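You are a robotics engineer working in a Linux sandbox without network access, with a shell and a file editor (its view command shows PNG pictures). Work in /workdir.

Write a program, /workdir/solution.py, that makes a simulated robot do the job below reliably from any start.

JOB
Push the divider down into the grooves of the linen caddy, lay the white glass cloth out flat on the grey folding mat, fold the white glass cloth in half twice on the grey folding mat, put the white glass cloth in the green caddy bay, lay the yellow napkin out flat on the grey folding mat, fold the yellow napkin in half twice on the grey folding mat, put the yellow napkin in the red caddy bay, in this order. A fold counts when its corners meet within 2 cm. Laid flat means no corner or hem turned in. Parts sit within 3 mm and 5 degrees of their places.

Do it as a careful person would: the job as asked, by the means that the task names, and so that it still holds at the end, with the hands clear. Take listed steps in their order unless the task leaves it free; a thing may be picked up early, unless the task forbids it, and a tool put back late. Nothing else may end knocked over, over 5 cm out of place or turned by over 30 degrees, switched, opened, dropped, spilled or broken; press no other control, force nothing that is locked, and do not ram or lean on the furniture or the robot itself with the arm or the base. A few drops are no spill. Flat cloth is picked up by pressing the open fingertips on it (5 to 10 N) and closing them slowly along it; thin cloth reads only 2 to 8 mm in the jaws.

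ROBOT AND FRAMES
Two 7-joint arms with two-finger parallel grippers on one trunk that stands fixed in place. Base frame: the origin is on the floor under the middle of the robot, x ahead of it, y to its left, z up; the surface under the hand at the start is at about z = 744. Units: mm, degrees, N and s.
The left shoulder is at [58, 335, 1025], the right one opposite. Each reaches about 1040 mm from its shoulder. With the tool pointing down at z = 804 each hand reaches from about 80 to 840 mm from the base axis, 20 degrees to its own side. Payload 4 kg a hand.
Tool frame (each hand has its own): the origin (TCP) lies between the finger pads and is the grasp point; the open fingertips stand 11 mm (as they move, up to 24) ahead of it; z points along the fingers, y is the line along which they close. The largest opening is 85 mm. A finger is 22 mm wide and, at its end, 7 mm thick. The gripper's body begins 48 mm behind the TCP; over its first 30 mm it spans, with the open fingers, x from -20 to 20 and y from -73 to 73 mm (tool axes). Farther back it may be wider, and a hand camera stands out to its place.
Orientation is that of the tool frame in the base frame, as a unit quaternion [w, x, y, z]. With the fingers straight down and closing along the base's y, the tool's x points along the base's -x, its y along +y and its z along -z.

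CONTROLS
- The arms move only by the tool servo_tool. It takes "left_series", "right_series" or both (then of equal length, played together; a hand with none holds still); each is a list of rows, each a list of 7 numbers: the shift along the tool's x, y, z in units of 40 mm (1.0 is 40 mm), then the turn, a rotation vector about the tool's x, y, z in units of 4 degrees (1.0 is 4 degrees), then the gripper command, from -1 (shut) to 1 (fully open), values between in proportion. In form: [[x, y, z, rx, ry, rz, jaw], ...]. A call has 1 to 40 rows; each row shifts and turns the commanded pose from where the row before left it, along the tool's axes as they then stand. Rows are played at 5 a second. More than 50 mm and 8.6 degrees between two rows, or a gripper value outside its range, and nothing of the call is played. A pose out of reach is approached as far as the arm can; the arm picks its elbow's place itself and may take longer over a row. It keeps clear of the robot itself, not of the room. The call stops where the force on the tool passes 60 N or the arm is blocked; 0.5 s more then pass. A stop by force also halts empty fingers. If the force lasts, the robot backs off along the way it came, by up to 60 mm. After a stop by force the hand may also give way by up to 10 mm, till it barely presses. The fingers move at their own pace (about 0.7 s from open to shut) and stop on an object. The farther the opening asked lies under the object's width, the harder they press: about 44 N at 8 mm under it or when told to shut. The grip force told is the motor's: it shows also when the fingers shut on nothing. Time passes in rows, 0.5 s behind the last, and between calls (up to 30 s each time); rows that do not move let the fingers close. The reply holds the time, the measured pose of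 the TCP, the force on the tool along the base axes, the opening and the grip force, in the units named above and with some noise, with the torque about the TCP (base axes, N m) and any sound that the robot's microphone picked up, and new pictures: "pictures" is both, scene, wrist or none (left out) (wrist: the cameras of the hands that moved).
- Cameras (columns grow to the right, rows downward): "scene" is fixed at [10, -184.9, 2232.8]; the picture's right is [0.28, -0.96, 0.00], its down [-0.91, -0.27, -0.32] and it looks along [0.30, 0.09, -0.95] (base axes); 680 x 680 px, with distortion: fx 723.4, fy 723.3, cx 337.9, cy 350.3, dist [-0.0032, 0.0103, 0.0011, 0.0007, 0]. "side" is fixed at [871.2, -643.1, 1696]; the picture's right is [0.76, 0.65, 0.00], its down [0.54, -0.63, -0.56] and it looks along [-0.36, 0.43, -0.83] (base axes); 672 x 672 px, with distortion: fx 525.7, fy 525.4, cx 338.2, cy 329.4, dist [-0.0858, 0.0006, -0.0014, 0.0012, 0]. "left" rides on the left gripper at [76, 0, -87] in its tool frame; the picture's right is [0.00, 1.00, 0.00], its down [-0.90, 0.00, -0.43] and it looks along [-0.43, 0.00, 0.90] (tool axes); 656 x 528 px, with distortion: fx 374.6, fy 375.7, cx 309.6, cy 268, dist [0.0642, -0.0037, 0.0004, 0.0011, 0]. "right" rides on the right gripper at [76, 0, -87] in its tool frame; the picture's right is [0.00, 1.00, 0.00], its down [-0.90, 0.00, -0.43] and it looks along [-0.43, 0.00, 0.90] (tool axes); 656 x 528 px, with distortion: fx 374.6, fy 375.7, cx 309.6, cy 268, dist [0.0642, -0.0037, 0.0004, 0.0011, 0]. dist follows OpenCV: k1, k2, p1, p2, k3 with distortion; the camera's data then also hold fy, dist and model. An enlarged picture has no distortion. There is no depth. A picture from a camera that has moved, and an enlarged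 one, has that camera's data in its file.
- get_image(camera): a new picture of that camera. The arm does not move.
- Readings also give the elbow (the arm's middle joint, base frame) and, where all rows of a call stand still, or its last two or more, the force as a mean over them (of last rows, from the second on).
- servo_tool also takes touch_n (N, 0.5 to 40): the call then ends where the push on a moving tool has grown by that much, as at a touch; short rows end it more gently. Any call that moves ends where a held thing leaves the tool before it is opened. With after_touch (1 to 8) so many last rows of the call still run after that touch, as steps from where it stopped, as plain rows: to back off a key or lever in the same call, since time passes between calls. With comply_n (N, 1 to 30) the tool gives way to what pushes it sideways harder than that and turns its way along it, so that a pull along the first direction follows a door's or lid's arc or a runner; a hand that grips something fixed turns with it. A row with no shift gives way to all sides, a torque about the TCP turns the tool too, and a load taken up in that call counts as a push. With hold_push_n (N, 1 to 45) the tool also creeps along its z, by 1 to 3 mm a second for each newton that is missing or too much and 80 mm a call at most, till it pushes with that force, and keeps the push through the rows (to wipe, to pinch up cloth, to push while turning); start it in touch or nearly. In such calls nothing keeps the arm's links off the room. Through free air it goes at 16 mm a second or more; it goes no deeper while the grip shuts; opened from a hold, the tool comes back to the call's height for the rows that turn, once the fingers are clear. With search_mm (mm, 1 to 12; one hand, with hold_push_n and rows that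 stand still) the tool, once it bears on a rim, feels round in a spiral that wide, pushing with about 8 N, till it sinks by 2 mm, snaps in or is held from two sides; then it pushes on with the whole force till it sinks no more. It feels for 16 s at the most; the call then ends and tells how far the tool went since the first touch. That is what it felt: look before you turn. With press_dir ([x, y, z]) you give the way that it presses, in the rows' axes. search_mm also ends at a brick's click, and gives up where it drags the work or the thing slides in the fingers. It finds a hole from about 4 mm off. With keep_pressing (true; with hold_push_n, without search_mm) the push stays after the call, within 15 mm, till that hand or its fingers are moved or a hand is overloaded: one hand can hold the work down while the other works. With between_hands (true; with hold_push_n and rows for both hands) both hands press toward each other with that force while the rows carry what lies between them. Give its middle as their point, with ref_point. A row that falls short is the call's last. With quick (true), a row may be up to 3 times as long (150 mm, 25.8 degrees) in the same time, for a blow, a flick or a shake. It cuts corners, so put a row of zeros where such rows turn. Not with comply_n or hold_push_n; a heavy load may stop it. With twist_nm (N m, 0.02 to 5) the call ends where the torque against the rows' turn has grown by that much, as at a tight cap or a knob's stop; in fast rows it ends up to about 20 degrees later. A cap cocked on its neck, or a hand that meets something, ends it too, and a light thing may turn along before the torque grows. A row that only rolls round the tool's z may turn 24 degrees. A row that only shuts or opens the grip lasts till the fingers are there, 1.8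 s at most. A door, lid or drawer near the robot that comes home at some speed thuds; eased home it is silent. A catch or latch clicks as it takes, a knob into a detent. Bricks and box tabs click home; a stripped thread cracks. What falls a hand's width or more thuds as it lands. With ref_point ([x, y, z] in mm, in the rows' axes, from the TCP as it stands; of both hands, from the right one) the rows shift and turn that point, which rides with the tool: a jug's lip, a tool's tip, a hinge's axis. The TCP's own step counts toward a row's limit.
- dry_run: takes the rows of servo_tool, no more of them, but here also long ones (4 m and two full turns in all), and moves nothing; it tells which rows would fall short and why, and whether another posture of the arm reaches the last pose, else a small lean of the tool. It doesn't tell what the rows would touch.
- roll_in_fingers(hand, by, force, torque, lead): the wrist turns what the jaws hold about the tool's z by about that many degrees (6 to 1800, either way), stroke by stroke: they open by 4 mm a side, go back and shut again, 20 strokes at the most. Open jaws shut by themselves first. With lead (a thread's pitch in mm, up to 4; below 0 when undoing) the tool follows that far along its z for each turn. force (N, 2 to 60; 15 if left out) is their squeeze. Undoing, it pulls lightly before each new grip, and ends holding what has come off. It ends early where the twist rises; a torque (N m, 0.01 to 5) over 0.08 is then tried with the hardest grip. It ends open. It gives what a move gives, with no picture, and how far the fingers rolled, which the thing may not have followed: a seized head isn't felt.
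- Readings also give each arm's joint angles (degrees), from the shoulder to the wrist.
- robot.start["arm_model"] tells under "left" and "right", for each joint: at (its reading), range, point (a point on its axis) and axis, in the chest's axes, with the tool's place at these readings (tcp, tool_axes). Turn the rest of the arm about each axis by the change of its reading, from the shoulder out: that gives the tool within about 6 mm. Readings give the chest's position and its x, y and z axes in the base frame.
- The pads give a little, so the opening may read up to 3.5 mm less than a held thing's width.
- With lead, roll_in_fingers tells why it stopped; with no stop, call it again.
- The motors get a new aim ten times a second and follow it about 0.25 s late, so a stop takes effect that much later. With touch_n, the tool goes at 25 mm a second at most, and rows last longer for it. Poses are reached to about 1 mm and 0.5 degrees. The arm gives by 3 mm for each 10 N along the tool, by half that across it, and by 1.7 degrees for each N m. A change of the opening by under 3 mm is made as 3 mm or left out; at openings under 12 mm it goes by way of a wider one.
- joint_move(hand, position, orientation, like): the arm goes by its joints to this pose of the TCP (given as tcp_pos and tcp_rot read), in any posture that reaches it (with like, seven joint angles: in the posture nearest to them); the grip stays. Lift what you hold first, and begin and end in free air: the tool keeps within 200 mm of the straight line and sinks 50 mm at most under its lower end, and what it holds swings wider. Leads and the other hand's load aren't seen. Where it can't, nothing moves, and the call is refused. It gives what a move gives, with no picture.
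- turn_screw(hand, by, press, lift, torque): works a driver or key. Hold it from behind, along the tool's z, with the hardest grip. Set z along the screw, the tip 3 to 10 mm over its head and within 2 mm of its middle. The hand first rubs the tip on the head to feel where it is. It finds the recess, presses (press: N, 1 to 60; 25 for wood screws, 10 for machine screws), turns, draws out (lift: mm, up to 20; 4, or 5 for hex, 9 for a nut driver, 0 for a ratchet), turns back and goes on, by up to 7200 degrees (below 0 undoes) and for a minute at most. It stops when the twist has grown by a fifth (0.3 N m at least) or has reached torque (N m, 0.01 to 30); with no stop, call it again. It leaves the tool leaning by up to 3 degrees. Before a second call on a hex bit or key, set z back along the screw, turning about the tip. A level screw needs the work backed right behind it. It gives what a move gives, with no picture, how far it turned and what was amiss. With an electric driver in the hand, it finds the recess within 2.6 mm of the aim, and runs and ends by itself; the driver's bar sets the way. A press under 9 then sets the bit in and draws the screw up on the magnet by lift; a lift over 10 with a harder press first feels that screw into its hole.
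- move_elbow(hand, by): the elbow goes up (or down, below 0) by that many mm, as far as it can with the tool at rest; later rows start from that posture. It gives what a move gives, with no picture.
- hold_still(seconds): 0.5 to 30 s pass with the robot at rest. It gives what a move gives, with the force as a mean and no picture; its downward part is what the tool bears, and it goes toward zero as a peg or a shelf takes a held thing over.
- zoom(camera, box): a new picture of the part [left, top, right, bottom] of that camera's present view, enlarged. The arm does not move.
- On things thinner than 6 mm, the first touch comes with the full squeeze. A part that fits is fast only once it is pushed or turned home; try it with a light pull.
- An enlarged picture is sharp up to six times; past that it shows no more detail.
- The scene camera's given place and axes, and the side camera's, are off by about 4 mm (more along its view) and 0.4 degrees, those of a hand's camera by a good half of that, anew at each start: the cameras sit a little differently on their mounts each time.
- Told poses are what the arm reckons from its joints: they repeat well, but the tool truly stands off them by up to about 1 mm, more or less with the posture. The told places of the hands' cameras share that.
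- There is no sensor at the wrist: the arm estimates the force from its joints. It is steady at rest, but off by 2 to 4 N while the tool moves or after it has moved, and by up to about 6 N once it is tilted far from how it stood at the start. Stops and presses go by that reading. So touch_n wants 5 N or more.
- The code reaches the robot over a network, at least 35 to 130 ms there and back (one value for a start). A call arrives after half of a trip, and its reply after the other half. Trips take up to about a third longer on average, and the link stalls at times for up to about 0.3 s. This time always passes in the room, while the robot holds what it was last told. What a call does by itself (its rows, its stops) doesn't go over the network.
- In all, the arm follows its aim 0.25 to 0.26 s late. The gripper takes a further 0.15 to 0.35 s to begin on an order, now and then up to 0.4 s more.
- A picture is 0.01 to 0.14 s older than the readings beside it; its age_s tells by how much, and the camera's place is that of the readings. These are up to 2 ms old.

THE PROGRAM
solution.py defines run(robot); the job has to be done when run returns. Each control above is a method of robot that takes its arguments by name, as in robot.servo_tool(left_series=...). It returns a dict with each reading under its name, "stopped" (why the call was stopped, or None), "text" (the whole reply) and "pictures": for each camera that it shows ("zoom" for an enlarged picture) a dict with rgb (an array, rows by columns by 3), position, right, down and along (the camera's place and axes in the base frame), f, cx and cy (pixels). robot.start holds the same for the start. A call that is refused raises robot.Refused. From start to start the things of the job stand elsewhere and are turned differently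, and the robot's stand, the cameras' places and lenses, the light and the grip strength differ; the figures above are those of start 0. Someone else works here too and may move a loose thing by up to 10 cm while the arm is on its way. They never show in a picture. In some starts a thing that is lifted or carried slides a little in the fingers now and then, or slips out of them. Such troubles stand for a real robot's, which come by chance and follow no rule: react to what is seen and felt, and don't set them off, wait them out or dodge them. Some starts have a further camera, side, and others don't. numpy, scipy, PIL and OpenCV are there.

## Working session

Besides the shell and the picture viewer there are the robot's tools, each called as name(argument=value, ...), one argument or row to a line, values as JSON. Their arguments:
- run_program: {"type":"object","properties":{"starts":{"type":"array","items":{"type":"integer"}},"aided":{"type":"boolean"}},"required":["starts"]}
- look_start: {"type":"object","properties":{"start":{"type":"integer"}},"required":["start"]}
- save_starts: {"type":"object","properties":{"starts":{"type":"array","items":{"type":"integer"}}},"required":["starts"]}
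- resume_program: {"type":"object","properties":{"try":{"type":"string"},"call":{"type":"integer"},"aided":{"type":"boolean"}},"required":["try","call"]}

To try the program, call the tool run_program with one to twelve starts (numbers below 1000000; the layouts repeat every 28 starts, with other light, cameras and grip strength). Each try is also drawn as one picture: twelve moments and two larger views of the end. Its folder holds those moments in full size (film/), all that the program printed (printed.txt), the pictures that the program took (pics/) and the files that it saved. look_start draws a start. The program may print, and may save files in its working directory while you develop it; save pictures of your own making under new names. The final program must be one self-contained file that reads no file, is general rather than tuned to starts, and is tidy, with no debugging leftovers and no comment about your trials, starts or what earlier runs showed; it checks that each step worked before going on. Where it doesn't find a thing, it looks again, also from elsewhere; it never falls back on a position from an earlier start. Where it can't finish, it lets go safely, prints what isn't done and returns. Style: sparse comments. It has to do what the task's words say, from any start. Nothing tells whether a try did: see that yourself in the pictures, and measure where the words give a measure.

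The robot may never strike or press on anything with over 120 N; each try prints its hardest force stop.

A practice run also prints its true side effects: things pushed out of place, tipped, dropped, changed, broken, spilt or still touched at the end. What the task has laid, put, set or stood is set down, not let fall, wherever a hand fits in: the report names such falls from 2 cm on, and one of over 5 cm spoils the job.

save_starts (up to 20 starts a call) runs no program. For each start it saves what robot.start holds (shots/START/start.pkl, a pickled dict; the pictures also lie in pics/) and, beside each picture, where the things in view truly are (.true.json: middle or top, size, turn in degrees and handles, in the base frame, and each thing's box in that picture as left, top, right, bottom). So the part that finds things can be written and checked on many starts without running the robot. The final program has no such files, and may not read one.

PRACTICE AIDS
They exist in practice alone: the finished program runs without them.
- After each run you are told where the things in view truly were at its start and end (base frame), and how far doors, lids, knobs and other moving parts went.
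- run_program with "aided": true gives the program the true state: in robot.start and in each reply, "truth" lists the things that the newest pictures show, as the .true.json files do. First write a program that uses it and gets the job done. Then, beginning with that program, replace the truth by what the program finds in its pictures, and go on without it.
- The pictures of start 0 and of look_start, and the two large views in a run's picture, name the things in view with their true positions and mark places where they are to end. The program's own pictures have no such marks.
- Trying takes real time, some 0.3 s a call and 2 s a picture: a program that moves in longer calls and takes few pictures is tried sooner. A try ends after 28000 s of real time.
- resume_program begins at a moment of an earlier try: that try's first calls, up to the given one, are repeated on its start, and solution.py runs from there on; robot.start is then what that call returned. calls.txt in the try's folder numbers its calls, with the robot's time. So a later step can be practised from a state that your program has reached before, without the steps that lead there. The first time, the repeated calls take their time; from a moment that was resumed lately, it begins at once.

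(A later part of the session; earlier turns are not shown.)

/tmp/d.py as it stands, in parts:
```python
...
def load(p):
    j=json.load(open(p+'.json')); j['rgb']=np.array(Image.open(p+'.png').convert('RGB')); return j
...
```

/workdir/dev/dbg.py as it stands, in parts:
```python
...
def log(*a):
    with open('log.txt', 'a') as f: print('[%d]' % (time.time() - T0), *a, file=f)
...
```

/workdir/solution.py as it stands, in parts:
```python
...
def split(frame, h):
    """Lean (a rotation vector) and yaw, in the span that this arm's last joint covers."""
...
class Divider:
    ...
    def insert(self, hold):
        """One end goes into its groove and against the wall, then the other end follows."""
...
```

run_program(
  starts=[0,2,5,7,8,9,10,11,13,15,22,24],
  aided=true,
)

```text
start 0: the program ran to its end; ended at 1027 s after 418 calls; force stops 0; side effects: none; picture: runs/059_start0/film.png
truly, at the start (base frame, mm): linen caddy middle [555.0, -443.0, 761.0], turned 88.0 degrees; divider middle [758.0, 33.0, 781.0], turned -91.0 degrees; white glass cloth middle [471.0, 290.0, 742.0], its own corners [[336.0, 484.0, 741.0], [319.0, 124.0, 738.0], [597.0, 101.0, 745.0], [615.0, 462.0, 741.0]], 100% lying open; grey folding mat top [535.0, -45.0, 744.0], turned -90.0 degrees; green caddy bay top [655.0, -447.0, 747.0], turned 88.0 degrees; yellow napkin middle [695.0, 288.0, 741.0], its own corners [[524.0, 430.0, 741.0], [553.0, 129.0, 745.0], [856.0, 152.0, 741.0], [826.0, 453.0, 742.0]], 100% lying open; red caddy bay top [455.0, -439.0, 747.0], turned 88.0 degrees; slotted rest middle [758.0, 33.0, 752.0], turned -91.0 degrees
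truly, at the end (base frame, mm): linen caddy middle [555.0, -443.0, 761.0], turned 88.0 degrees; divider middle [758.0, 33.0, 781.0], turned -91.0 degrees; white glass cloth middle [661.0, -450.0, 754.0], its own corners [[635.0, -355.0, 754.0], [626.0, -384.0, 748.0], [611.0, -360.0, 748.0], [598.0, -356.0, 748.0]], 27% lying open; grey folding mat top [535.0, -45.0, 744.0], turned -90.0 degrees; green caddy bay top [655.0, -447.0, 747.0], turned 88.0 degrees; yellow napkin middle [456.0, 168.0, 749.0], its own corners [[362.0, 328.0, 741.0], [362.0, 64.0, 745.0], [432.0, 34.0, 745.0], [379.0, 126.0, 745.0]], 44% lying open; red caddy bay top [455.0, -439.0, 747.0], turned 88.0 degrees

start 2: the program ran to its end; ended at 870 s after 338 calls; force stops 0; side effects: none; picture: runs/059_start2/film.png
truly, at the start (base frame, mm): linen caddy middle [530.0, -530.0, 761.0], turned -96.0 degrees; divider middle [734.0, -129.0, 781.0], turned -87.0 degrees; white glass cloth middle [439.0, 223.0, 741.0], its own corners [[290.0, 407.0, 741.0], [298.0, 47.0, 744.0], [579.0, 44.0, 748.0], [570.0, 405.0, 741.0]], 100% lying open; grey folding mat top [485.0, -145.0, 744.0], turned -90.0 degrees; green caddy bay top [430.0, -520.0, 747.0], turned -96.0 degrees; yellow napkin middle [729.0, 182.0, 741.0], its own corners [[581.0, 348.0, 741.0], [564.0, 46.0, 745.0], [867.0, 23.0, 741.0], [884.0, 325.0, 742.0]], 100% lying open; red caddy bay top [629.0, -540.0, 747.0], turned -96.0 degrees; slotted rest middle [734.0, -129.0, 752.0], turned -87.0 degrees
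truly, at the end (base frame, mm): linen caddy middle [530.0, -530.0, 761.0], turned -96.0 degrees; divider middle [734.0, -129.0, 781.0], turned -87.0 degrees; white glass cloth middle [647.0, -523.0, 762.0], its own corners [[512.0, -408.0, 796.0], [519.0, -504.0, 748.0], [727.0, -481.0, 781.0], [760.0, -406.0, 741.0]], 55% lying open; grey folding mat top [485.0, -145.0, 744.0], turned -90.0 degrees; green caddy bay top [430.0, -520.0, 747.0], turned -96.0 degrees; yellow napkin middle [611.0, -551.0, 755.0], its own corners [[531.0, -480.0, 751.0], [539.0, -485.0, 749.0], [544.0, -484.0, 750.0], [536.0, -480.0, 750.0]], 27% lying open; red caddy bay top [629.0, -540.0, 747.0], turned -96.0 degrees; leaflet middle [864.0, -420.0, 873.0], turned -90.0 degrees

start 5: the program ran to its end; ended at 959 s after 376 calls; force stops 0; side effects: none; picture: runs/059_start5/film.png
truly, at the start (base frame, mm): linen caddy middle [632.0, -492.0, 761.0], turned -97.0 degrees; divider middle [831.0, -66.0, 781.0], turned -92.0 degrees; white glass cloth middle [527.0, 323.0, 741.0], its own corners [[378.0, 507.0, 741.0], [387.0, 146.0, 741.0], [667.0, 144.0, 742.0], [657.0, 506.0, 741.0]], 100% lying open; grey folding mat top [585.0, -95.0, 744.0], turned -90.0 degrees; green caddy bay top [533.0, -479.0, 747.0], turned -97.0 degrees; yellow napkin middle [749.0, 239.0, 741.0], its own corners [[602.0, 406.0, 741.0], [584.0, 105.0, 746.0], [886.0, 79.0, 741.0], [905.0, 381.0, 742.0]], 100% lying open; red caddy bay top [731.0, -505.0, 747.0], turned -97.0 degrees
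truly, at the end (base frame, mm): linen caddy middle [632.0, -492.0, 761.0], turned -97.0 degrees; divider middle [831.0, -66.0, 781.0], turned -92.0 degrees; white glass cloth middle [577.0, -1.0, 755.0], its own corners [[621.0, 33.0, 755.0], [547.0, 52.0, 747.0], [444.0, 28.0, 760.0], [746.0, -15.0, 754.0]], 35% lying open; grey folding mat top [585.0, -95.0, 744.0], turned -90.0 degrees; green caddy bay top [533.0, -479.0, 747.0], turned -97.0 degrees; yellow napkin middle [567.0, -92.0, 753.0], its own corners [[430.0, 39.0, 745.0], [415.0, -204.0, 750.0], [702.0, -237.0, 745.0], [714.0, 31.0, 764.0]], 89% lying open; red caddy bay top [731.0, -505.0, 747.0], turned -97.0 degrees

start 7: the program ran to its end; ended at 894 s after 357 calls; force stops 0; side effects: none; picture: runs/059_start7/film.png
truly, at the start (base frame, mm): linen caddy middle [581.0, -443.0, 761.0], turned -95.0 degrees; divider middle [755.0, -75.0, 781.0], turned -82.0 degrees; white glass cloth middle [482.0, 376.0, 741.0], its own corners [[370.0, 585.0, 741.0], [312.0, 229.0, 734.0], [585.0, 174.0, 743.0], [644.0, 530.0, 741.0]], 100% lying open; grey folding mat top [535.0, -45.0, 744.0], turned -90.0 degrees; green caddy bay top [481.0, -435.0, 747.0], turned -95.0 degrees; yellow napkin middle [729.0, 317.0, 740.0], its own corners [[606.0, 501.0, 741.0], [547.0, 205.0, 741.0], [844.0, 140.0, 741.0], [902.0, 437.0, 742.0]], 100% lying open; red caddy bay top [681.0, -452.0, 747.0], turned -95.0 degrees; slotted rest middle [755.0, -75.0, 752.0], turned -82.0 degrees
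truly, at the end (base frame, mm): linen caddy middle [581.0, -443.0, 761.0], turned -95.0 degrees; divider middle [755.0, -75.0, 781.0], turned -82.0 degrees; white glass cloth middle [543.0, -44.0, 746.0], its own corners [[401.0, 126.0, 745.0], [421.0, -214.0, 745.0], [662.0, -223.0, 745.0], [679.0, 119.0, 745.0]], 94% lying open; grey folding mat top [535.0, -45.0, 744.0], turned -90.0 degrees; green caddy bay top [481.0, -435.0, 747.0], turned -95.0 degrees; yellow napkin middle [669.0, -446.0, 751.0], its own corners [[588.0, -374.0, 750.0], [620.0, -369.0, 748.0], [614.0, -368.0, 748.0], [598.0, -366.0, 749.0]], 28% lying open; red caddy bay top [681.0, -452.0, 747.0], turned -95.0 degrees; leaflet middle [914.0, -352.0, 873.0], turned -89.0 degrees

start 8: the program ran to its end; ended at 909 s after 379 calls; force stops 0; side effects: none; picture: runs/059_start8/film.png
truly, at the start (base frame, mm): linen caddy middle [484.0, -579.0, 761.0], turned -92.0 degrees; divider middle [662.0, -155.0, 781.0], turned -79.0 degrees; white glass cloth middle [376.0, 200.0, 741.0], its own corners [[197.0, 332.0, 706.0], [292.0, -10.0, 745.0], [561.0, 69.0, 742.0], [448.0, 412.0, 741.0]], 100% lying open; grey folding mat top [435.0, -195.0, 744.0], turned -90.0 degrees; green caddy bay top [384.0, -576.0, 747.0], turned -92.0 degrees; yellow napkin middle [655.0, 148.0, 741.0], its own corners [[500.0, 307.0, 741.0], [496.0, 5.0, 746.0], [800.0, -5.0, 741.0], [804.0, 297.0, 742.0]], 100% lying open; red caddy bay top [583.0, -582.0, 747.0], turned -92.0 degrees; leaflet middle [814.0, -479.0, 873.0], turned -90.0 degrees; slotted rest middle [662.0, -155.0, 752.0], turned -79.0 degrees
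truly, at the end (base frame, mm): linen caddy middle [484.0, -579.0, 761.0], turned -92.0 degrees; divider middle [662.0, -155.0, 781.0], turned -79.0 degrees; white glass cloth middle [387.0, -574.0, 753.0], its own corners [[323.0, -472.0, 748.0], [336.0, -510.0, 748.0], [324.0, -486.0, 748.0], [327.0, -484.0, 749.0]], 27% lying open; grey folding mat top [435.0, -195.0, 744.0], turned -90.0 degrees; green caddy bay top [384.0, -576.0, 747.0], turned -92.0 degrees; yellow napkin middle [581.0, -583.0, 751.0], its own corners [[497.0, -517.0, 751.0], [509.0, -522.0, 748.0], [504.0, -522.0, 749.0], [508.0, -515.0, 749.0]], 25% lying open; red caddy bay top [583.0, -582.0, 747.0], turned -92.0 degrees; leaflet middle [814.0, -479.0, 873.0], turned -90.0 degrees

start 9: the program ran to its end; ended at 1011 s after 401 calls; force stops 0; side effects: none; picture: runs/059_start9/film.png
truly, at the start (base frame, mm): linen caddy middle [516.0, -378.0, 761.0], turned -87.0 degrees; divider middle [706.0, -34.0, 781.0], turned -92.0 degrees; white glass cloth middle [408.0, 357.0, 741.0], its own corners [[255.0, 530.0, 720.0], [281.0, 171.0, 741.0], [560.0, 188.0, 747.0], [526.0, 548.0, 741.0]], 100% lying open; grey folding mat top [485.0, 5.0, 744.0], turned -90.0 degrees; green caddy bay top [416.0, -383.0, 747.0], turned -87.0 degrees; yellow napkin middle [656.0, 383.0, 741.0], its own corners [[463.0, 492.0, 741.0], [545.0, 201.0, 745.0], [839.0, 278.0, 741.0], [756.0, 569.0, 742.0]], 100% lying open; red caddy bay top [616.0, -373.0, 747.0], turned -87.0 degrees; slotted rest middle [706.0, -34.0, 752.0], turned -92.0 degrees; leaflet middle [857.0, -289.0, 873.0], turned -92.0 degrees
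truly, at the end (base frame, mm): linen caddy middle [516.0, -378.0, 761.0], turned -87.0 degrees; divider middle [706.0, -34.0, 781.0], turned -92.0 degrees; white glass cloth middle [416.0, -375.0, 754.0], its own corners [[363.0, -288.0, 761.0], [353.0, -299.0, 748.0], [344.0, -290.0, 750.0], [356.0, -288.0, 751.0]], 26% lying open; grey folding mat top [485.0, 5.0, 744.0], turned -90.0 degrees; green caddy bay top [416.0, -383.0, 747.0], turned -87.0 degrees; yellow napkin middle [605.0, -365.0, 751.0], its own corners [[528.0, -301.0, 750.0], [537.0, -298.0, 748.0], [536.0, -287.0, 748.0], [544.0, -286.0, 749.0]], 27% lying open; red caddy bay top [616.0, -373.0, 747.0], turned -87.0 degrees; leaflet middle [857.0, -289.0, 873.0], turned -92.0 degrees; slotted rest middle [706.0, -34.0, 752.0], turned -92.0 degrees

start 10: the program ran to its end; ended at 716 s after 294 calls; force stops 0; side effects: none; picture: runs/059_start10/film.png
truly, at the start (base frame, mm): linen caddy middle [524.0, -465.0, 761.0], turned -83.0 degrees; divider middle [711.0, -80.0, 781.0], turned -93.0 degrees; white glass cloth middle [422.0, 290.0, 741.0], its own corners [[274.0, 474.0, 741.0], [281.0, 114.0, 741.0], [561.0, 111.0, 750.0], [553.0, 472.0, 741.0]], 100% lying open; grey folding mat top [485.0, -95.0, 744.0], turned -90.0 degrees; green caddy bay top [424.0, -477.0, 747.0], turned -83.0 degrees; yellow napkin middle [688.0, 261.0, 741.0], its own corners [[512.0, 397.0, 741.0], [552.0, 97.0, 746.0], [854.0, 131.0, 741.0], [814.0, 431.0, 742.0]], 100% lying open; red caddy bay top [623.0, -452.0, 747.0], turned -83.0 degrees; slotted rest middle [711.0, -80.0, 752.0], turned -93.0 degrees
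truly, at the end (base frame, mm): linen caddy middle [524.0, -465.0, 761.0], turned -83.0 degrees; divider middle [711.0, -80.0, 781.0], turned -93.0 degrees; white glass cloth middle [462.0, 77.0, 750.0], its own corners [[340.0, 167.0, 741.0], [531.0, -36.0, 750.0], [381.0, -114.0, 750.0], [572.0, 171.0, 741.0]], 46% lying open; grey folding mat top [485.0, -95.0, 744.0], turned -90.0 degrees; green caddy bay top [424.0, -477.0, 747.0], turned -83.0 degrees; yellow napkin middle [500.0, -105.0, 749.0], its own corners [[351.0, 42.0, 747.0], [363.0, -234.0, 745.0], [643.0, -247.0, 745.0], [643.0, 37.0, 745.0]], 96% lying open; red caddy bay top [623.0, -452.0, 747.0], turned -83.0 degrees

start 11: the program ran to its end; ended at 928 s after 368 calls; force stops 0; side effects: none; picture: runs/059_start11/film.png
truly, at the start (base frame, mm): linen caddy middle [528.0, -486.0, 761.0], turned -80.0 degrees; divider middle [715.0, -19.0, 781.0], turned -75.0 degrees; white glass cloth middle [453.0, 321.0, 741.0], its own corners [[297.0, 499.0, 741.0], [320.0, 139.0, 741.0], [600.0, 148.0, 741.0], [576.0, 509.0, 741.0]], 100% lying open; grey folding mat top [485.0, -95.0, 744.0], turned -90.0 degrees; green caddy bay top [429.0, -503.0, 747.0], turned -80.0 degrees; yellow napkin middle [661.0, 326.0, 740.0], its own corners [[515.0, 493.0, 741.0], [495.0, 192.0, 741.0], [798.0, 166.0, 741.0], [817.0, 468.0, 742.0]], 100% lying open; red caddy bay top [626.0, -469.0, 747.0], turned -80.0 degrees; slotted rest middle [715.0, -19.0, 752.0], turned -75.0 degrees
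truly, at the end (base frame, mm): linen caddy middle [528.0, -486.0, 761.0], turned -80.0 degrees; divider middle [715.0, -19.0, 781.0], turned -75.0 degrees; white glass cloth middle [418.0, -506.0, 753.0], its own corners [[335.0, -448.0, 756.0], [342.0, -436.0, 748.0], [342.0, -434.0, 753.0], [355.0, -427.0, 753.0]], 26% lying open; grey folding mat top [485.0, -95.0, 744.0], turned -90.0 degrees; green caddy bay top [429.0, -503.0, 747.0], turned -80.0 degrees; yellow napkin middle [630.0, 323.0, 740.0], its own corners [[498.0, 501.0, 741.0], [456.0, 202.0, 741.0], [754.0, 154.0, 741.0], [797.0, 452.0, 742.0]], 100% lying open; red caddy bay top [626.0, -469.0, 747.0], turned -80.0 degrees

start 13: the program ran to its end; ended at 918 s after 370 calls; force stops 0; side effects: none; picture: runs/059_start13/film.png
truly, at the start (base frame, mm): linen caddy middle [479.0, -484.0, 761.0], turned -80.0 degrees; divider middle [658.0, -112.0, 781.0], turned -103.0 degrees; white glass cloth middle [384.0, 290.0, 741.0], its own corners [[221.0, 462.0, 740.0], [258.0, 103.0, 746.0], [538.0, 123.0, 744.0], [500.0, 482.0, 741.0]], 100% lying open; grey folding mat top [435.0, -95.0, 744.0], turned -90.0 degrees; green caddy bay top [381.0, -501.0, 747.0], turned -80.0 degrees; yellow napkin middle [615.0, 311.0, 740.0], its own corners [[423.0, 422.0, 741.0], [502.0, 131.0, 741.0], [797.0, 204.0, 741.0], [717.0, 496.0, 742.0]], 100% lying open; red caddy bay top [578.0, -468.0, 747.0], turned -80.0 degrees; slotted rest middle [658.0, -112.0, 752.0], turned -103.0 degrees; leaflet middle [814.0, -370.0, 873.0], turned -90.0 degrees
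truly, at the end (base frame, mm): linen caddy middle [479.0, -484.0, 761.0], turned -80.0 degrees; divider middle [658.0, -112.0, 781.0], turned -103.0 degrees; white glass cloth middle [383.0, -505.0, 751.0], its own corners [[296.0, -428.0, 750.0], [308.0, -437.0, 748.0], [310.0, -433.0, 749.0], [307.0, -428.0, 750.0]], 27% lying open; grey folding mat top [435.0, -95.0, 744.0], turned -90.0 degrees; green caddy bay top [381.0, -501.0, 747.0], turned -80.0 degrees; yellow napkin middle [452.0, -113.0, 746.0], its own corners [[296.0, 32.0, 747.0], [306.0, -261.0, 745.0], [596.0, -246.0, 746.0], [591.0, 38.0, 745.0]], 97% lying open; red caddy bay top [578.0, -468.0, 747.0], turned -80.0 degrees

start 15: the program ran to its end; ended at 983 s after 405 calls; force stops 0; side effects: none; picture: runs/059_start15/film.png
truly, at the start (base frame, mm): linen caddy middle [539.0, -430.0, 761.0], turned -94.0 degrees; divider middle [716.0, -49.0, 781.0], turned -82.0 degrees; white glass cloth middle [408.0, 311.0, 741.0], its own corners [[276.0, 507.0, 741.0], [258.0, 147.0, 726.0], [532.0, 120.0, 745.0], [554.0, 481.0, 742.0]], 100% lying open; grey folding mat top [485.0, -45.0, 744.0], turned -90.0 degrees; green caddy bay top [440.0, -423.0, 747.0], turned -94.0 degrees; yellow napkin middle [679.0, 338.0, 740.0], its own corners [[506.0, 477.0, 741.0], [539.0, 177.0, 741.0], [842.0, 204.0, 741.0], [808.0, 505.0, 742.0]], 100% lying open; red caddy bay top [639.0, -436.0, 747.0], turned -94.0 degrees; slotted rest middle [716.0, -49.0, 752.0], turned -82.0 degrees; leaflet middle [864.0, -320.0, 873.0], turned -90.0 degrees
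truly, at the end (base frame, mm): linen caddy middle [539.0, -430.0, 761.0], turned -94.0 degrees; divider middle [716.0, -49.0, 781.0], turned -82.0 degrees; white glass cloth middle [441.0, -424.0, 752.0], its own corners [[373.0, -335.0, 753.0], [380.0, -341.0, 748.0], [382.0, -341.0, 751.0], [385.0, -336.0, 751.0]], 27% lying open; grey folding mat top [485.0, -45.0, 744.0], turned -90.0 degrees; green caddy bay top [440.0, -423.0, 747.0], turned -94.0 degrees; yellow napkin middle [629.0, -435.0, 750.0], its own corners [[555.0, -360.0, 757.0], [568.0, -358.0, 748.0], [573.0, -359.0, 749.0], [571.0, -353.0, 751.0]], 27% lying open; red caddy bay top [639.0, -436.0, 747.0], turned -94.0 degrees; leaflet middle [864.0, -320.0, 873.0], turned -90.0 degrees

start 22: the program ran to its end; ended at 971 s after 393 calls; force stops 0; side effects: none; picture: runs/059_start22/film.png
truly, at the start (base frame, mm): linen caddy middle [514.0, -555.0, 761.0], turned -108.0 degrees; divider middle [733.0, -21.0, 781.0], turned -79.0 degrees; white glass cloth middle [410.0, 273.0, 741.0], its own corners [[283.0, 473.0, 741.0], [257.0, 114.0, 722.0], [528.0, 79.0, 745.0], [561.0, 439.0, 742.0]], 100% lying open; grey folding mat top [485.0, -95.0, 744.0], turned -90.0 degrees; green caddy bay top [419.0, -524.0, 747.0], turned -108.0 degrees; yellow napkin middle [649.0, 278.0, 740.0], its own corners [[500.0, 443.0, 741.0], [486.0, 140.0, 741.0], [789.0, 120.0, 741.0], [803.0, 423.0, 742.0]], 100% lying open; red caddy bay top [609.0, -587.0, 747.0], turned -108.0 degrees; slotted rest middle [733.0, -21.0, 752.0], turned -79.0 degrees; leaflet middle [862.0, -360.0, 873.0], turned -89.0 degrees
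truly, at the end (base frame, mm): linen caddy middle [514.0, -555.0, 761.0], turned -108.0 degrees; divider middle [733.0, -21.0, 781.0], turned -79.0 degrees; white glass cloth middle [432.0, 215.0, 747.0], its own corners [[306.0, 371.0, 741.0], [364.0, 42.0, 750.0], [498.0, 153.0, 743.0], [576.0, 326.0, 741.0]], 65% lying open; grey folding mat top [485.0, -95.0, 744.0], turned -90.0 degrees; green caddy bay top [419.0, -524.0, 747.0], turned -108.0 degrees; yellow napkin middle [592.0, -116.0, 748.0], its own corners [[607.0, 45.0, 745.0], [520.0, -189.0, 763.0], [532.0, -200.0, 745.0], [448.0, -46.0, 748.0]], 51% lying open; red caddy bay top [609.0, -587.0, 747.0], turned -108.0 degrees

start 24: the program ran to its end; ended at 917 s after 371 calls; force stops 0; side effects: none; picture: runs/059_start24/film.png
truly, at the start (base frame, mm): linen caddy middle [523.0, -538.0, 761.0], turned -86.0 degrees; divider middle [714.0, -101.0, 781.0], turned -97.0 degrees; white glass cloth middle [425.0, 253.0, 741.0], its own corners [[253.0, 402.0, 716.0], [324.0, 52.0, 747.0], [599.0, 106.0, 743.0], [516.0, 458.0, 741.0]], 100% lying open; grey folding mat top [485.0, -145.0, 744.0], turned -90.0 degrees; green caddy bay top [423.0, -545.0, 747.0], turned -86.0 degrees; yellow napkin middle [714.0, 201.0, 741.0], its own corners [[610.0, 397.0, 741.0], [523.0, 107.0, 741.0], [812.0, 14.0, 741.0], [899.0, 304.0, 742.0]], 100% lying open; red caddy bay top [623.0, -531.0, 747.0], turned -86.0 degrees; leaflet middle [857.0, -443.0, 873.0], turned -92.0 degrees; slotted rest middle [714.0, -101.0, 752.0], turned -97.0 degrees
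truly, at the end (base frame, mm): linen caddy middle [523.0, -538.0, 761.0], turned -86.0 degrees; divider middle [714.0, -101.0, 781.0], turned -97.0 degrees; white glass cloth middle [416.0, -551.0, 751.0], its own corners [[345.0, -467.0, 751.0], [350.0, -471.0, 748.0], [350.0, -467.0, 750.0], [359.0, -464.0, 751.0]], 27% lying open; grey folding mat top [485.0, -145.0, 744.0], turned -90.0 degrees; green caddy bay top [423.0, -545.0, 747.0], turned -86.0 degrees; yellow napkin middle [613.0, -532.0, 750.0], its own corners [[528.0, -463.0, 752.0], [548.0, -461.0, 748.0], [552.0, -462.0, 749.0], [544.0, -458.0, 749.0]], 27% lying open; red caddy bay top [623.0, -531.0, 747.0], turned -86.0 degrees; leaflet middle [857.0, -443.0, 873.0], turned -92.0 degrees
```

```bash
cd /workdir; cat > dev/f7.sh <<'E'
#!/bin/bash
for d in $(ls -d /workdir/runs/$1_start* | sort -V); do [ -n "$2" ] && [[ ! " $2 " =~ " ${d##*_start} " ]] && continue; echo "== ${d##*_start} "; awk '/spots|judge/{s=1} /hang s|gripped|REDO/{s=0} s&&/pinch|RETAKE|spots/{print; next} /VARIANT|TROUBLE|SPREAD|Error|SLIP|flat\?|REACH|judge|REDO|THIN|WIDEN|^\[[0-9]*\] drag|Stopped/{print}' $d/log.txt | grep -vE "gate|down a|draped|released" | sed 's/^\[[0-9]*\] //; s/len.*t [0-9]*//; s/ at \[.*//; s/^white //; s/^yellow //; s/z \[.*//; s/VARIANT//; s/(8[45][^)]*), //; s/SPREAD/>/; s/\[[0-9, ]*\] \([01]\.[0-9]*\) \[/\1 [/; s/^ *//' | tr -d ",':" | cut -c1-80 | awk '{ if ($1=="flat?"||$1=="white"||$1=="yellow"||$1=="see"||$1=="gripped") printf "\n%s", $0; else printf " | %s", $0 } END {print ""}' | tail -n +2; done
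E
chmod +x dev/f7.sh; dev/f7.sh 059
```

```text
== 0 
flat? 0.98 [106 81 91 102]
flat? 0.965 [103 112 102 103]
flat? 0.942 [109 106 97 97]
flat? 0.956 [103 108 108 99]
flat? 0.96 [108 105 105 97]
white {slide 5 noff 0} | spots gapL [-3 9] gapR [6 14]  [[116 5] [-16 5]] | pinch [(5.7 32.6) (2.1 44.2)]
see a [15 -32 4 12] b [-17 -14 8 22] > 57 | judge -0.2 11.0 1.006 | pinch [(3.3 43.7)]
gripped a [16 -30 4 10] b [-16 -16 9 23] > 56
see a [9 -20 3 7] b [-17 -9 7 20] > 40 | drag right by [-62 54 0]
flat? 0.951 [90 97 94 92]
yellow {soff -2 slide 9 noff 0} | spots gapL [11 -5] gapR [-2 7]  [[132 3] [-7 1]] | pinch [(2.1 43.7) (1.5 44.3)]
see a [5 -3 -2 0] b [-4 6 4 -6] > 12 | judge 0.6 4.8 0.96 | judge 0.6 4.8 0.96 | REDO packet
flat? 0.905 [98 98 88 96]
flat? 0.928 [99 92 93 96]
flat? 0.919 [95 98 97 99]
flat? 0.925 [94 102 92 100]
flat? 0.945 [92 99 92 95]
yellow {soff 1 slide 7 noff 0} | spots gapL [21 -5] gapR [0 2]  [[132 6] [-5 1]] | pinch [(2.1 15.3) (0.0 35.4)] | RETAKE [right] | pinch [(2.1 16.1) (2.1 43.9)]
see a [7 -24 7 11] b [6 17 -11 -12] > 45 | judge 5.8 11.3 0.986 | pinch [(2.4 15.6)]
gripped a [5 -21 6 10] b [7 18 -11 -13] > 44 | THIN NOSE
see a [5 -21 6 10] b [7 18 -11 -13] > 44 | judge 6.3 9.7 0.965 | pinch [(2.1 44.4)]
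gripped a [-1 -20 9 12] b [9 16 -12 -14] > 44 | THIN NOSE
see a [-2 -20 9 13] b [10 15 -13 -13] > 43 | REDO packet | TROUBLE Trouble(time)
== 2 
flat? 0.978 [111 101 99 98]
flat? 0.969 [108 104 113 104]
flat? 0.983 [106 105 105 106]
white {slide 5 noff 0} | spots gapL [5 2] gapR [9 7]  [[117 2] [-14 -1]] | pinch [(2.1 44.2) (2.3 15.6)]
see a [5 -5 -2 3] b [9 1 -2 -8] > 17 | judge 0.8 7.7 0.986 | pinch [(2.1 43.9)]
gripped a [-1 -3 -1 4] b [10 0 -3 -8] > 18 | THIN NOSE
see a [0 -3 -1 4] b [10 0 -3 -7] > 18 | judge 0.0 9.4 0.984 | REDO packet
flat? 0.565 [88 102 163 106]
flat? 0.585 [110 106 149 123]
flat? 0.888 [113 99 104 137]
flat? 0.959 [99 106 106 142]
flat? 0.953 [102 104 108 122]
flat? 0.933 [108 104 83 134] | TROUBLE Trouble("the white cloth wont lie flat") | drag right by [-2 42 0]
flat? 0.965 [97 93 92 86]
yellow {soff 1 slide 9 noff 15} | spots gapL [8 0] gapR [1 4]  [[131 6] [-6 0]] | pinch [(2.1 17.9) (1.6 44.2)]
see a [7 -2 -5 0] b [2 -2 -4 4] > 13 | judge 2.1 5.8 0.968 | pinch [(2.3 43.9)]
gripped a [4 -1 -3 1] b [4 -2 -5 3] > 12 | THIN NOSE
see a [4 -2 -3 1] b [4 -2 -5 3] > 12 | judge -1.8 4.0 0.977 | pinch [(5.3 43.7)]
gripped a [3 -1 -3 2] b [5 -3 -5 3] > 12
see a [2 -3 -1 2] b [7 -2 -7 2] > 14
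== 5 
flat? 0.988 [100 107 92 103]
white {slide 5 noff 15} | spots gapL [5 1] gapR [3 9]  [[118 2] [-14 -1]] | pinch [(1.9 41.5) (1.9 41.4)]
see a [0 -5 0 5] b [10 -1 -1 -7] > 18 | judge 4.4 10.9 1.003 | judge 4.4 10.9 1.003 | REDO packet
flat? 0.976 [102 112 95 108]
flat? 0.972 [99 126 104 108]
flat? 0.976 [97 130 102 103]
flat? 0.961 [95 118 104 100]
flat? 0.899 [96 101 103 101]
flat? 0.871 [96 102 127 91] | TROUBLE Trouble("the white cloth wont lie flat") | drag right by [-50 36 0]
flat? 0.944 [97 96 92 97]
yellow {soff -5 slide 9 noff 0} | spots gapL [8 -10] gapR [-37 -3]  [[119 4] [-19 -1]] | pinch [(2.4 41.8) (1.6 41.7)]
see a [2 -2 -1 1] b [-3 2 0 1] > 7 | judge 0.2 2.0 0.952 | judge 0.2 2.0 0.952 | REDO packet
flat? 0.919 [103 100 85 102]
flat? 0.844 [100 101 99 115]
flat? 0.847 [73 106 97 93]
flat? 0.841 [94 94 110 68]
flat? 0.835 [101 95 111 88] | TROUBLE Trouble(time)
== 7 
flat? 0.983 [106 102 99 101]
white {slide 5 noff 15} | spots gapL [4 0] gapR [3 10]  [[118 0] [-13 -2]] | pinch [(8.6 14.2) (2.0 24.7)]
see a [-3 -9 6 7] b [0 -3 2 1] > 17 | judge 6.7 7.3 1.0 | judge 6.7 7.3 1.0 | REDO packet | WIDEN 46
flat? 0.324 [104 138 119 126] | WIDEN 8
flat? 0.368 [104 126 115 121]
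flat? 0.461 [103 150 119 109] | WIDEN 22
flat? 0.491 [104 121 106 128]
flat? 0.898 [98 110 117 101]
flat? 0.952 [99 110 116 94] | TROUBLE Trouble("the white cloth wont lie flat") | drag right by [-92 0 0]
flat? 0.948 [92 96 88 89]
yellow {soff -2 slide 7 noff 15} | spots gapL [5 2] gapR [0 9]  [[126 0] [-9 -3]] | pinch [(1.6 24.9) (1.6 24.8)]
see a [3 1 -2 -2] b [-11 -16 5 21] > 37 | judge -1.5 17.8 1.0 | judge -1.5 17.8 1.0 | REDO packet
flat? 0.928 [93 99 89 95]
flat? 0.947 [94 97 97 95]
yellow {soff 1 slide 9 noff 15} | spots gapL [3 0] gapR [0 9]  [[127 4] [-11 -2]] | pinch [(3.1 24.8) (1.6 25.0)]
see a [1 -2 -1 2] b [12 -16 -7 10] > 28 | judge -6.3 14.4 0.983 | pinch [(5.1 3.8)]
gripped a [-1 -1 0 2] b [12 -16 -7 10] > 29
see a [-6 2 2 3] b [17 -15 -9 7] > 32
== 8 
flat? 0.99 [95 106 98 100]
white {slide 5 noff 0} | spots gapL [8 5] gapR [1 11]  [[118 2] [-12 1]] | pinch [(3.5 21.5) (2.4 21.3)]
see a [19 -33 7 8] b [-10 3 4 4] > 54 | judge 21.2 9.0 1.063 | judge 21.2 9.0 1.063 | REDO packet
flat? 0.929 [93 108 104 99]
flat? 0.955 [93 109 110 103]
flat? 0.98 [95 105 107 100]
white {slide 5 noff 0} | spots gapL [1 7] gapR [5 11]  [[117 2] [-15 1]] | pinch [(8.1 12.1) (2.4 20.2)]
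see a [18 -36 8 10] b [-15 -1 10 5] > 56 | judge 7.9 0.3 0.986 | pinch [(4.9 20.9)]
gripped a [22 -37 6 9] b [-5 -7 8 3] > 59
see a [16 -22 2 4] b [5 -9 4 1] > 40 | drag right by [-20 30 0]
flat? 0.954 [99 97 97 94]
yellow {soff 1 slide 7 noff 0} | spots gapL [9 -8] gapR [0 1]  [[133 4] [-5 -2]] | pinch [(1.6 20.4) (1.6 21.2)] | judge -3.9 -5.7 1.309 | judge -3.9 -5.7 1.309 | REDO packet
flat? 0.953 [93 100 108 97]
yellow {soff -5 slide 9 noff 0} | spots gapL [17 -5] gapR [0 0]  [[130 -3] [-6 -4]] | pinch [(8.4 19.6) (1.6 20.7)]
see a [7 -7 -2 2] b [2 -2 5 -5] > 14 | judge 2.7 2.9 0.919 | pinch [(2.7 21.4)]
gripped a [6 -6 -3 3] b [4 -4 3 -3] > 15
see a [2 -3 -3 4] b [8 -5 0 -3] > 13
== 9 
flat? 0.984 [106 99 99 99]
flat? 0.979 [97 107 100 99]
white {slide 5 noff 0} | spots gapL [9 1] gapR [6 4]  [[112 2] [-19 0]] | pinch [(4.5 13.9) (2.5 21.9)]
see a [6 -13 4 3] b [-6 8 3 -6] > 24 | judge 4.0 12.7 1.013 | judge 4.0 12.7 1.013 | REDO packet
flat? 0.295 [148 135 154 109] | WIDEN 165
flat? 0.374 [146 139 115 126]
flat? 0.565 [135 104 102 124]
flat? 0.849 [90 106 102 124]
flat? 0.934 [104 110 101 99] | REDO Misfold()
flat? 0.968 [92 102 101 104]
flat? 0.969 [97 102 99 106]
white {slide 5 noff 0} | spots gapL [1 12] gapR [-1 11]  [[116 2] [-18 1]] | pinch [(8.1 19.7) (2.0 21.8)]
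see a [1 -5 4 1] b [-11 0 12 -1] > 25 | judge 5.1 2.7 0.985 | pinch [(4.8 1.9)]
gripped a [3 -5 2 1] b [-11 0 12 -1] > 25
see a [3 -8 2 3] b [-9 1 10 -2] > 22 | drag right by [-122 30 0]
flat? 0.943 [96 97 97 98]
yellow {soff -5 slide 7 noff 15} | spots gapL [7 -6] gapR [0 6]  [[130 -1] [-9 0]] | pinch [(8.4 19.7) (1.7 21.4)]
see a [4 -7 2 1] b [-4 3 6 -4] > 13 | judge -0.2 6.3 0.933 | pinch [(2.5 21.5)]
gripped a [-5 -4 5 5] b [4 -1 3 -6] > 14 | THIN NOSE
see a [-5 -4 4 5] b [5 -2 3 -6] > 16 | judge 2.8 0.5 0.937 | pinch [(4.8 3.4)]
gripped a [-5 -4 5 4] b [6 -1 2 -7] > 16
see a [-8 -5 6 7] b [9 0 0 -8] > 22
== 10 
flat? 0.993 [108 106 99 103]
white {slide 5 noff 15} | spots gapL [4 -4] gapR [2 9]  [[120 0] [-12 0]] | pinch [(7.6 23.3) (2.0 27.0)]
see a [-1 -10 4 7] b [10 -10 -2 2] > 22 | judge 3.4 10.6 1.026 | judge 3.4 10.6 1.026 | REDO packet
flat? 0.466 [87 109 115 158]
flat? 0.469 [92 115 103 113]
flat? 0.411 [97 103 96 156] | WIDEN 58
flat? 0.462 [92 97 109 139] | WIDEN 2
flat? 0.443 [88 98 109 130] | WIDEN 31
flat? 0.446 [82 104 103 152] | TROUBLE Trouble("the white cloth wont lie flat") | drag right by [-26 24 0]
flat? 0.946 [95 122 97 93]
flat? 0.925 [91 124 98 100]
flat? 0.903 [97 126 97 100]
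flat? 0.94 [95 142 97 100]
flat? 0.927 [92 130 99 100]
flat? 0.918 [93 124 101 100] | TROUBLE Trouble("the yellow cloth wont lie flat")
== 11 
flat? 0.994 [106 98 98 101]
white {slide 5 noff 15} | spots gapL [11 -4] gapR [2 5]  [[121 0] [-10 0]] | pinch [(1.9 26.3) (1.9 26.8)]
see a [4 -6 -1 3] b [-2 -4 -5 10] > 16 | judge 1.4 17.3 1.063 | judge 1.4 17.3 1.063 | REDO packet
flat? 0.97 [92 108 97 101]
white {slide 5 noff 15} | spots gapL [5 8] gapR [4 13]  [[116 0] [-15 -2]] | pinch [(2.7 26.9) (1.9 27.6)]
see a [18 -56 20 18] b [2 -8 10 -5] > 78 | judge 1.5 7.0 0.996 | pinch [(1.9 26.7)]
gripped a [18 -55 19 18] b [4 -14 12 -2] > 78 | THIN NOSE
see a [18 -56 19 18] b [4 -15 12 -2] > 80 | judge -0.8 6.6 0.98 | pinch [(1.9 27.1)]
gripped a [17 -57 20 20] b [5 -14 11 -3] > 81 | THIN NOSE
see a [17 -57 20 20] b [5 -14 11 -3] > 81 | REDO packet | drag right by [46 -24 0]
flat? 0.44 [101 130 108 160]
flat? 0.327 [95 112 143 94]
flat? 0.797 [116 118 132 112]
flat? 0.913 [96 130 93 105]
flat? 0.926 [86 102 89 101]
flat? 0.962 [112 104 97 99]
white {slide 5 noff 15} | spots gapL [11 5] gapR [4 11]  [[117 1] [-14 1]] | pinch [(1.9 26.8) (1.9 26.5)]
see a [8 -6 -2 0] b [3 6 5 -14] > 21 | judge 2.9 4.7 0.977 | pinch [(4.9 3.3)]
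gripped a [5 -3 -2 1] b [5 5 4 -14] > 19
see a [-10 1 2 7] b [10 1 1 -13] > 29 | drag right by [-38 0 0] | TROUBLE Trouble(time)
== 13 
flat? 0.989 [99 101 98 103]
white {slide 5 noff 0} | spots gapL [12 2] gapR [4 6]  [[119 2] [-11 1]] | pinch [(2.1 42.4) (2.1 42.6)]
see a [5 -7 -1 2] b [5 1 -2 -4] > 13 | judge 4.4 5.0 1.014 | pinch [(4.4 42.9)]
gripped a [5 -7 -1 4] b [5 0 -2 -4] > 13
see a [5 -6 -2 3] b [9 -2 -4 -2] > 15
flat? 0.946 [90 94 97 91]
yellow {soff -5 slide 9 noff 0} | spots gapL [10 -5] gapR [0 6]  [[128 0] [-10 0]] | pinch [(2.1 42.5) (1.5 42.4)]
see a [3 -1 0 -2] b [-11 11 8 -8] > 22 | judge -2.6 10.7 0.97 | judge -2.6 10.7 0.97 | REDO packet
flat? 0.928 [93 95 92 92]
flat? 0.933 [90 95 99 95]
yellow {soff -2 slide 7 noff 0} | spots gapL [13 -3] gapR [-1 4]  [[127 3] [-10 1]] | pinch [(4.4 4.2) (1.5 43.0)]
see a [-6 2 2 2] b [5 4 5 -13] > 19 | judge -2.6 -0.6 0.976 | judge -2.6 -0.6 0.976 | REDO packet
flat? 0.85 [93 93 89 96]
flat? 0.89 [87 99 104 94]
flat? 0.902 [86 88 97 97]
flat? 0.918 [84 99 90 98]
flat? 0.929 [95 97 97 99]
flat? 0.916 [95 99 101 97] | TROUBLE Trouble("the yellow cloth wont lie flat")
== 15 
flat? 0.99 [110 98 99 97]
white {slide 5 noff 0} | spots gapL [5 -1] gapR [2 8]  [[118 1] [-14 -1]] | pinch [(3.2 39.0) (1.9 39.4)]
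see a [0 -4 -1 5] b [11 -2 -6 -2] > 17 | judge 1.6 15.9 1.038 | judge 1.6 15.9 1.038 | REDO packet
flat? 0.947 [95 110 99 100]
flat? 0.961 [99 110 106 99]
white {slide 5 noff 0} | spots gapL [22 -3] gapR [3 0]  [[119 0] [-12 -2]] | pinch [(1.9 38.9) (1.9 38.6)]
see a [6 -5 -2 1] b [3 3 -1 -5] > 12 | judge 3.2 3.9 0.989 | pinch [(4.5 38.9)]
gripped a [6 -6 -2 2] b [4 2 -1 -5] > 12
see a [3 -3 -3 3] b [7 0 -2 -5] > 12 | drag right by [-50 6 0]
flat? 0.957 [92 92 92 95]
yellow {soff -2 slide 7 noff 15} | spots gapL [10 -4] gapR [2 4]  [[129 1] [-8 -2]] | pinch [(1.6 39.1) (1.6 38.6)]
see a [7 -6 -5 3] b [3 -7 -9 13] > 23 | judge -1.2 18.3 1.015 | judge -1.2 18.3 1.015 | REDO packet
flat? 0.888 [102 108 93 104]
flat? 0.92 [83 98 97 104]
flat? 0.923 [80 99 103 99]
flat? 0.931 [92 98 99 104]
yellow {soff 1 slide 9 noff 15} | spots gapL [12 2] gapR [-1 6]  [[126 3] [-12 -2]] | pinch [(2.4 38.6) (1.6 39.1)]
see a [4 -3 -5 4] b [8 -1 -5 -3] > 17 | judge -1.3 6.1 0.969 | pinch [(2.9 38.9)]
gripped a [4 -3 -4 4] b [8 -1 -5 -2] > 17
see a [-3 0 -1 5] b [12 -1 -6 -4] > 20
== 22 
flat? 0.967 [110 108 97 95]
flat? 0.982 [105 101 101 101]
white {slide 5 noff 15} | spots gapL [9 3] gapR [6 10]  [[117 3] [-16 2]] | pinch [(4.4 2.4) (2.4 24.6)]
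see a [1 -4 0 4] b [11 -2 -7 -3] > 18 | judge 3.4 15.7 1.048 | judge 3.4 15.7 1.048 | REDO packet
flat? 0.586 [110 113 108 135]
flat? 0.644 [104 119 149 152]
flat? 0.876 [97 127 100 122]
flat? 0.961 [90 106 97 130]
flat? 0.942 [89 103 106 123]
flat? 0.931 [109 108 102 112] | TROUBLE Trouble("the white cloth wont lie flat")
flat? 0.949 [93 95 92 94]
yellow {soff 1 slide 7 noff 0} | spots gapL [9 -8] gapR [-13 -1]  [[129 7] [-8 -1]] | pinch [(2.8 24.1) (2.0 25.0)]
see a [3 -2 -3 2] b [8 -5 -5 3] > 15 | judge -1.1 8.1 0.973 | judge -1.1 8.1 0.973 | REDO packet | drag right by [-2 36 0] | WIDEN 66
flat? 0.325 [90 111 88 160]
flat? 0.468 [105 144 102 108] | WIDEN 102
flat? 0.441 [131 107 112 119] | WIDEN 9
flat? 0.422 [148 102 102 115] | WIDEN 105
flat? 0.43 [110 108 97 122]
flat? 0.48 [103 121 133 131] | TROUBLE Trouble(time)
== 24 
flat? 0.983 [106 102 99 101]
white {slide 5 noff 15} | spots gapL [4 -2] gapR [3 8]  [[119 2] [-12 0]] | pinch [(2.1 43.9) (2.1 43.4)]
see a [1 -5 1 3] b [3 3 2 -9] > 15 | judge 0.5 3.0 0.982 | pinch [(4.0 43.8)]
gripped a [-3 -3 3 4] b [5 2 2 -9] > 15
see a [1 -3 0 3] b [6 1 1 -8] > 14
flat? 0.945 [92 92 92 95]
yellow {soff -5 slide 7 noff 15} | spots gapL [9 -5] gapR [0 3]  [[130 1] [-7 1]] | pinch [(1.7 44.1) (1.7 43.6)]
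see a [7 -7 -2 2] b [6 -5 -11 10] > 21 | judge 1.9 11.3 0.984 | judge 1.9 11.3 0.984 | REDO packet
flat? 0.924 [97 90 104 99]
flat? 0.932 [101 97 92 93]
yellow {soff -2 slide 9 noff 15} | spots gapL [12 -4] gapR [0 6]  [[130 3] [-7 -1]] | pinch [(1.7 43.8) (1.7 43.5)]
see a [4 -3 -1 0] b [8 -6 -8 5] > 17 | judge -0.8 9.7 0.981 | judge -0.8 9.7 0.981 | REDO packet
flat? 0.922 [88 101 95 97]
flat? 0.934 [92 101 93 97]
yellow {soff 1 slide 7 noff 15} | spots gapL [17 -4] gapR [-5 0]  [[129 6] [-8 1]] | pinch [(2.3 44.2) (1.7 43.9)]
see a [4 -1 -4 1] b [10 -4 -6 0] > 19 | judge -0.1 8.8 0.979 | pinch [(4.0 15.2)]
gripped a [3 -1 -4 2] b [13 -5 -7 0] > 21
see a [-1 0 -2 3] b [15 -5 -9 -1] > 24
```

```bash
cd /workdir
cat > dev/ls.py <<'E'
import sys,glob,pickle; sys.path.insert(0,'/workdir')
from solution import *
run=sys.argv[1]
for d in sorted(glob.glob(f'/workdir/runs/{run}_start*'),key=lambda d:int(d.split('start')[-1])):
    N=[pickle.load(open(f,'rb')) for f in sorted(glob.glob(d+'/note*.pkl'))]
    k=-1;s=''
    for i,n in enumerate(N):
        if 'view' in n:
            k+=1
            s+=(' |P' if i and N[i-1]['tag']=='draped' else ' ')+f"{k}{n['colour'][0]}{n['t']['lies_open']*100:.0f}"
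    print(d.split('start')[-1],s)
E
python3 dev/ls.py 059
```

```text
0  0w100 1w100 2w90 3w99 4w99 5w96 6w98 7w98 8w53 9w53 |P10w27 11w27 12y100 13y100 14y100 15y100 16y53 17y53 |P18y27 19y37 20y42 21y96 22y99 23y99 24y97 25y97 26y97 27y99 28y53 29y52 |P30y27 31y27 32y27 33y41 34y44
2  0w100 1w100 2w95 3w100 4w99 5w99 6w53 7w53 |P8w27 9w27 10w47 11w50 12w58 13w60 14w60 15w90 16w98 17w97 18w95 19y100 20y100 21y100 22y99 23y100 24y53 25y53 |P26y27 27y27 28y27
5  0w100 1w100 2w97 3w100 4w54 5w53 |P6w27 7w43 8w49 9w99 10w99 11w98 12w98 13w91 14w87 15w87 16y100 17y100 18y100 19y100 20y52 21y52 |P22y27 23y38 24y43 25y96 26y88 27y88 28y87 29y88 30y88 31y89
7  0w100 1w100 2w100 3w100 4w54 5w53 |P6w26 7w32 8w32 9w35 10w39 11w47 12w51 13w91 14w97 15y100 16y100 17y100 18y100 19y99 20y53 21y53 |P22y28 23y35 24y36 25y98 26y99 27y52 28y53 |P29y27 30y28
8  0w100 1w89 2w88 3w100 4w53 5w53 |P6w27 7w47 8w45 9w95 10w97 11w99 12w53 13w53 |P14w26 15w27 16y100 17y100 18y100 19y100 20y100 21y52 22y53 |P23y37 24y37 25y49 26y60 27y100 28y52 29y52 |P30y25 31y25
9  0w100 1w100 2w88 3w100 4w100 5w52 6w52 7w52 |P8w27 9w40 10w40 11w31 12w38 13w57 14w86 15w86 16w94 17w48 18w48 19w98 20w98 21w53 22w53 |P23w25 24w26 25y100 26y100 27y100 28y100 29y99 30y53 31y53 |P32y25 33y26 34y27
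10  0w100 1w100 2w93 3w99 4w54 5w53 |P6w26 7w41 8w42 9w48 10w48 11w48 12w42 13w48 14w47 15w48 16y100 17y100 18y100 19y99 20y98 21y98 22y95 23y98 24y98 25y98 26y96 27y96
11  0w100 1w100 2w100 3w53 4w53 |P5w28 6w40 7w43 8w99 9w53 10w52 |P11w26 12w26 13w25 14w45 15w45 16w45 17w45 18w33 19w33 20w80 21w92 22w93 23w97 24w52 25w52 |P26w26 27w26 28y100 29y100 30y100
13  0w100 1w100 2w98 3w100 4w54 5w53 |P6w27 7w27 8y100 9y100 10y100 11y100 12y53 13y53 |P14y28 15y38 16y43 17y98 18y100 19y100 20y53 21y52 |P22y27 23y38 24y45 25y90 26y93 27y93 28y96 29y97 30y97 31y98 32y97 33y97
15  0w100 1w100 2w94 3w85 4w100 5w54 6w53 |P7w27 8w47 9w47 10w97 11w99 12w53 13w52 |P14w26 15w27 16y100 17y100 18y100 19y100 20y53 21y53 |P22y28 23y38 24y42 25y94 26y97 27y97 28y97 29y99 30y99 31y52 32y53 |P33y27 34y27
22  0w100 1w100 2w93 3w87 4w98 5w100 6w53 7w53 |P8w28 9w44 10w49 11w60 12w64 13w64 14w88 15w96 16w95 17w93 18y100 19y100 20y99 21y52 22y53 |P23y27 24y32 25y32 26y33 27y37 28y50 29y46 30y46 31y46 32y51 33y51
24  0w100 1w97 2w94 3w100 4w53 5w53 |P6w26 7w27 8y100 9y100 10y100 11y99 12y53 13y53 |P14y28 15y41 16y43 17y98 18y99 19y99 20y52 21y52 |P22y27 23y42 24y43 25y97 26y99 27y99 28y52 29y53 |P30y27 31y27
```

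```bash
cd /workdir && python3 dev/np.py 7 280 300 059:2:9,10,11,12,13,14,15 059:5:6,7,8,9,10,11,13 059:7:6,7,8,9,10,11,12 059:10:6,7,8,9,10,11,12 059:22:8,9,10,11,12,13,14 059:0:18,19,20,21,22,23,24 059:13:22,23,24,25,26,27,28
```

```text
(no output)
```

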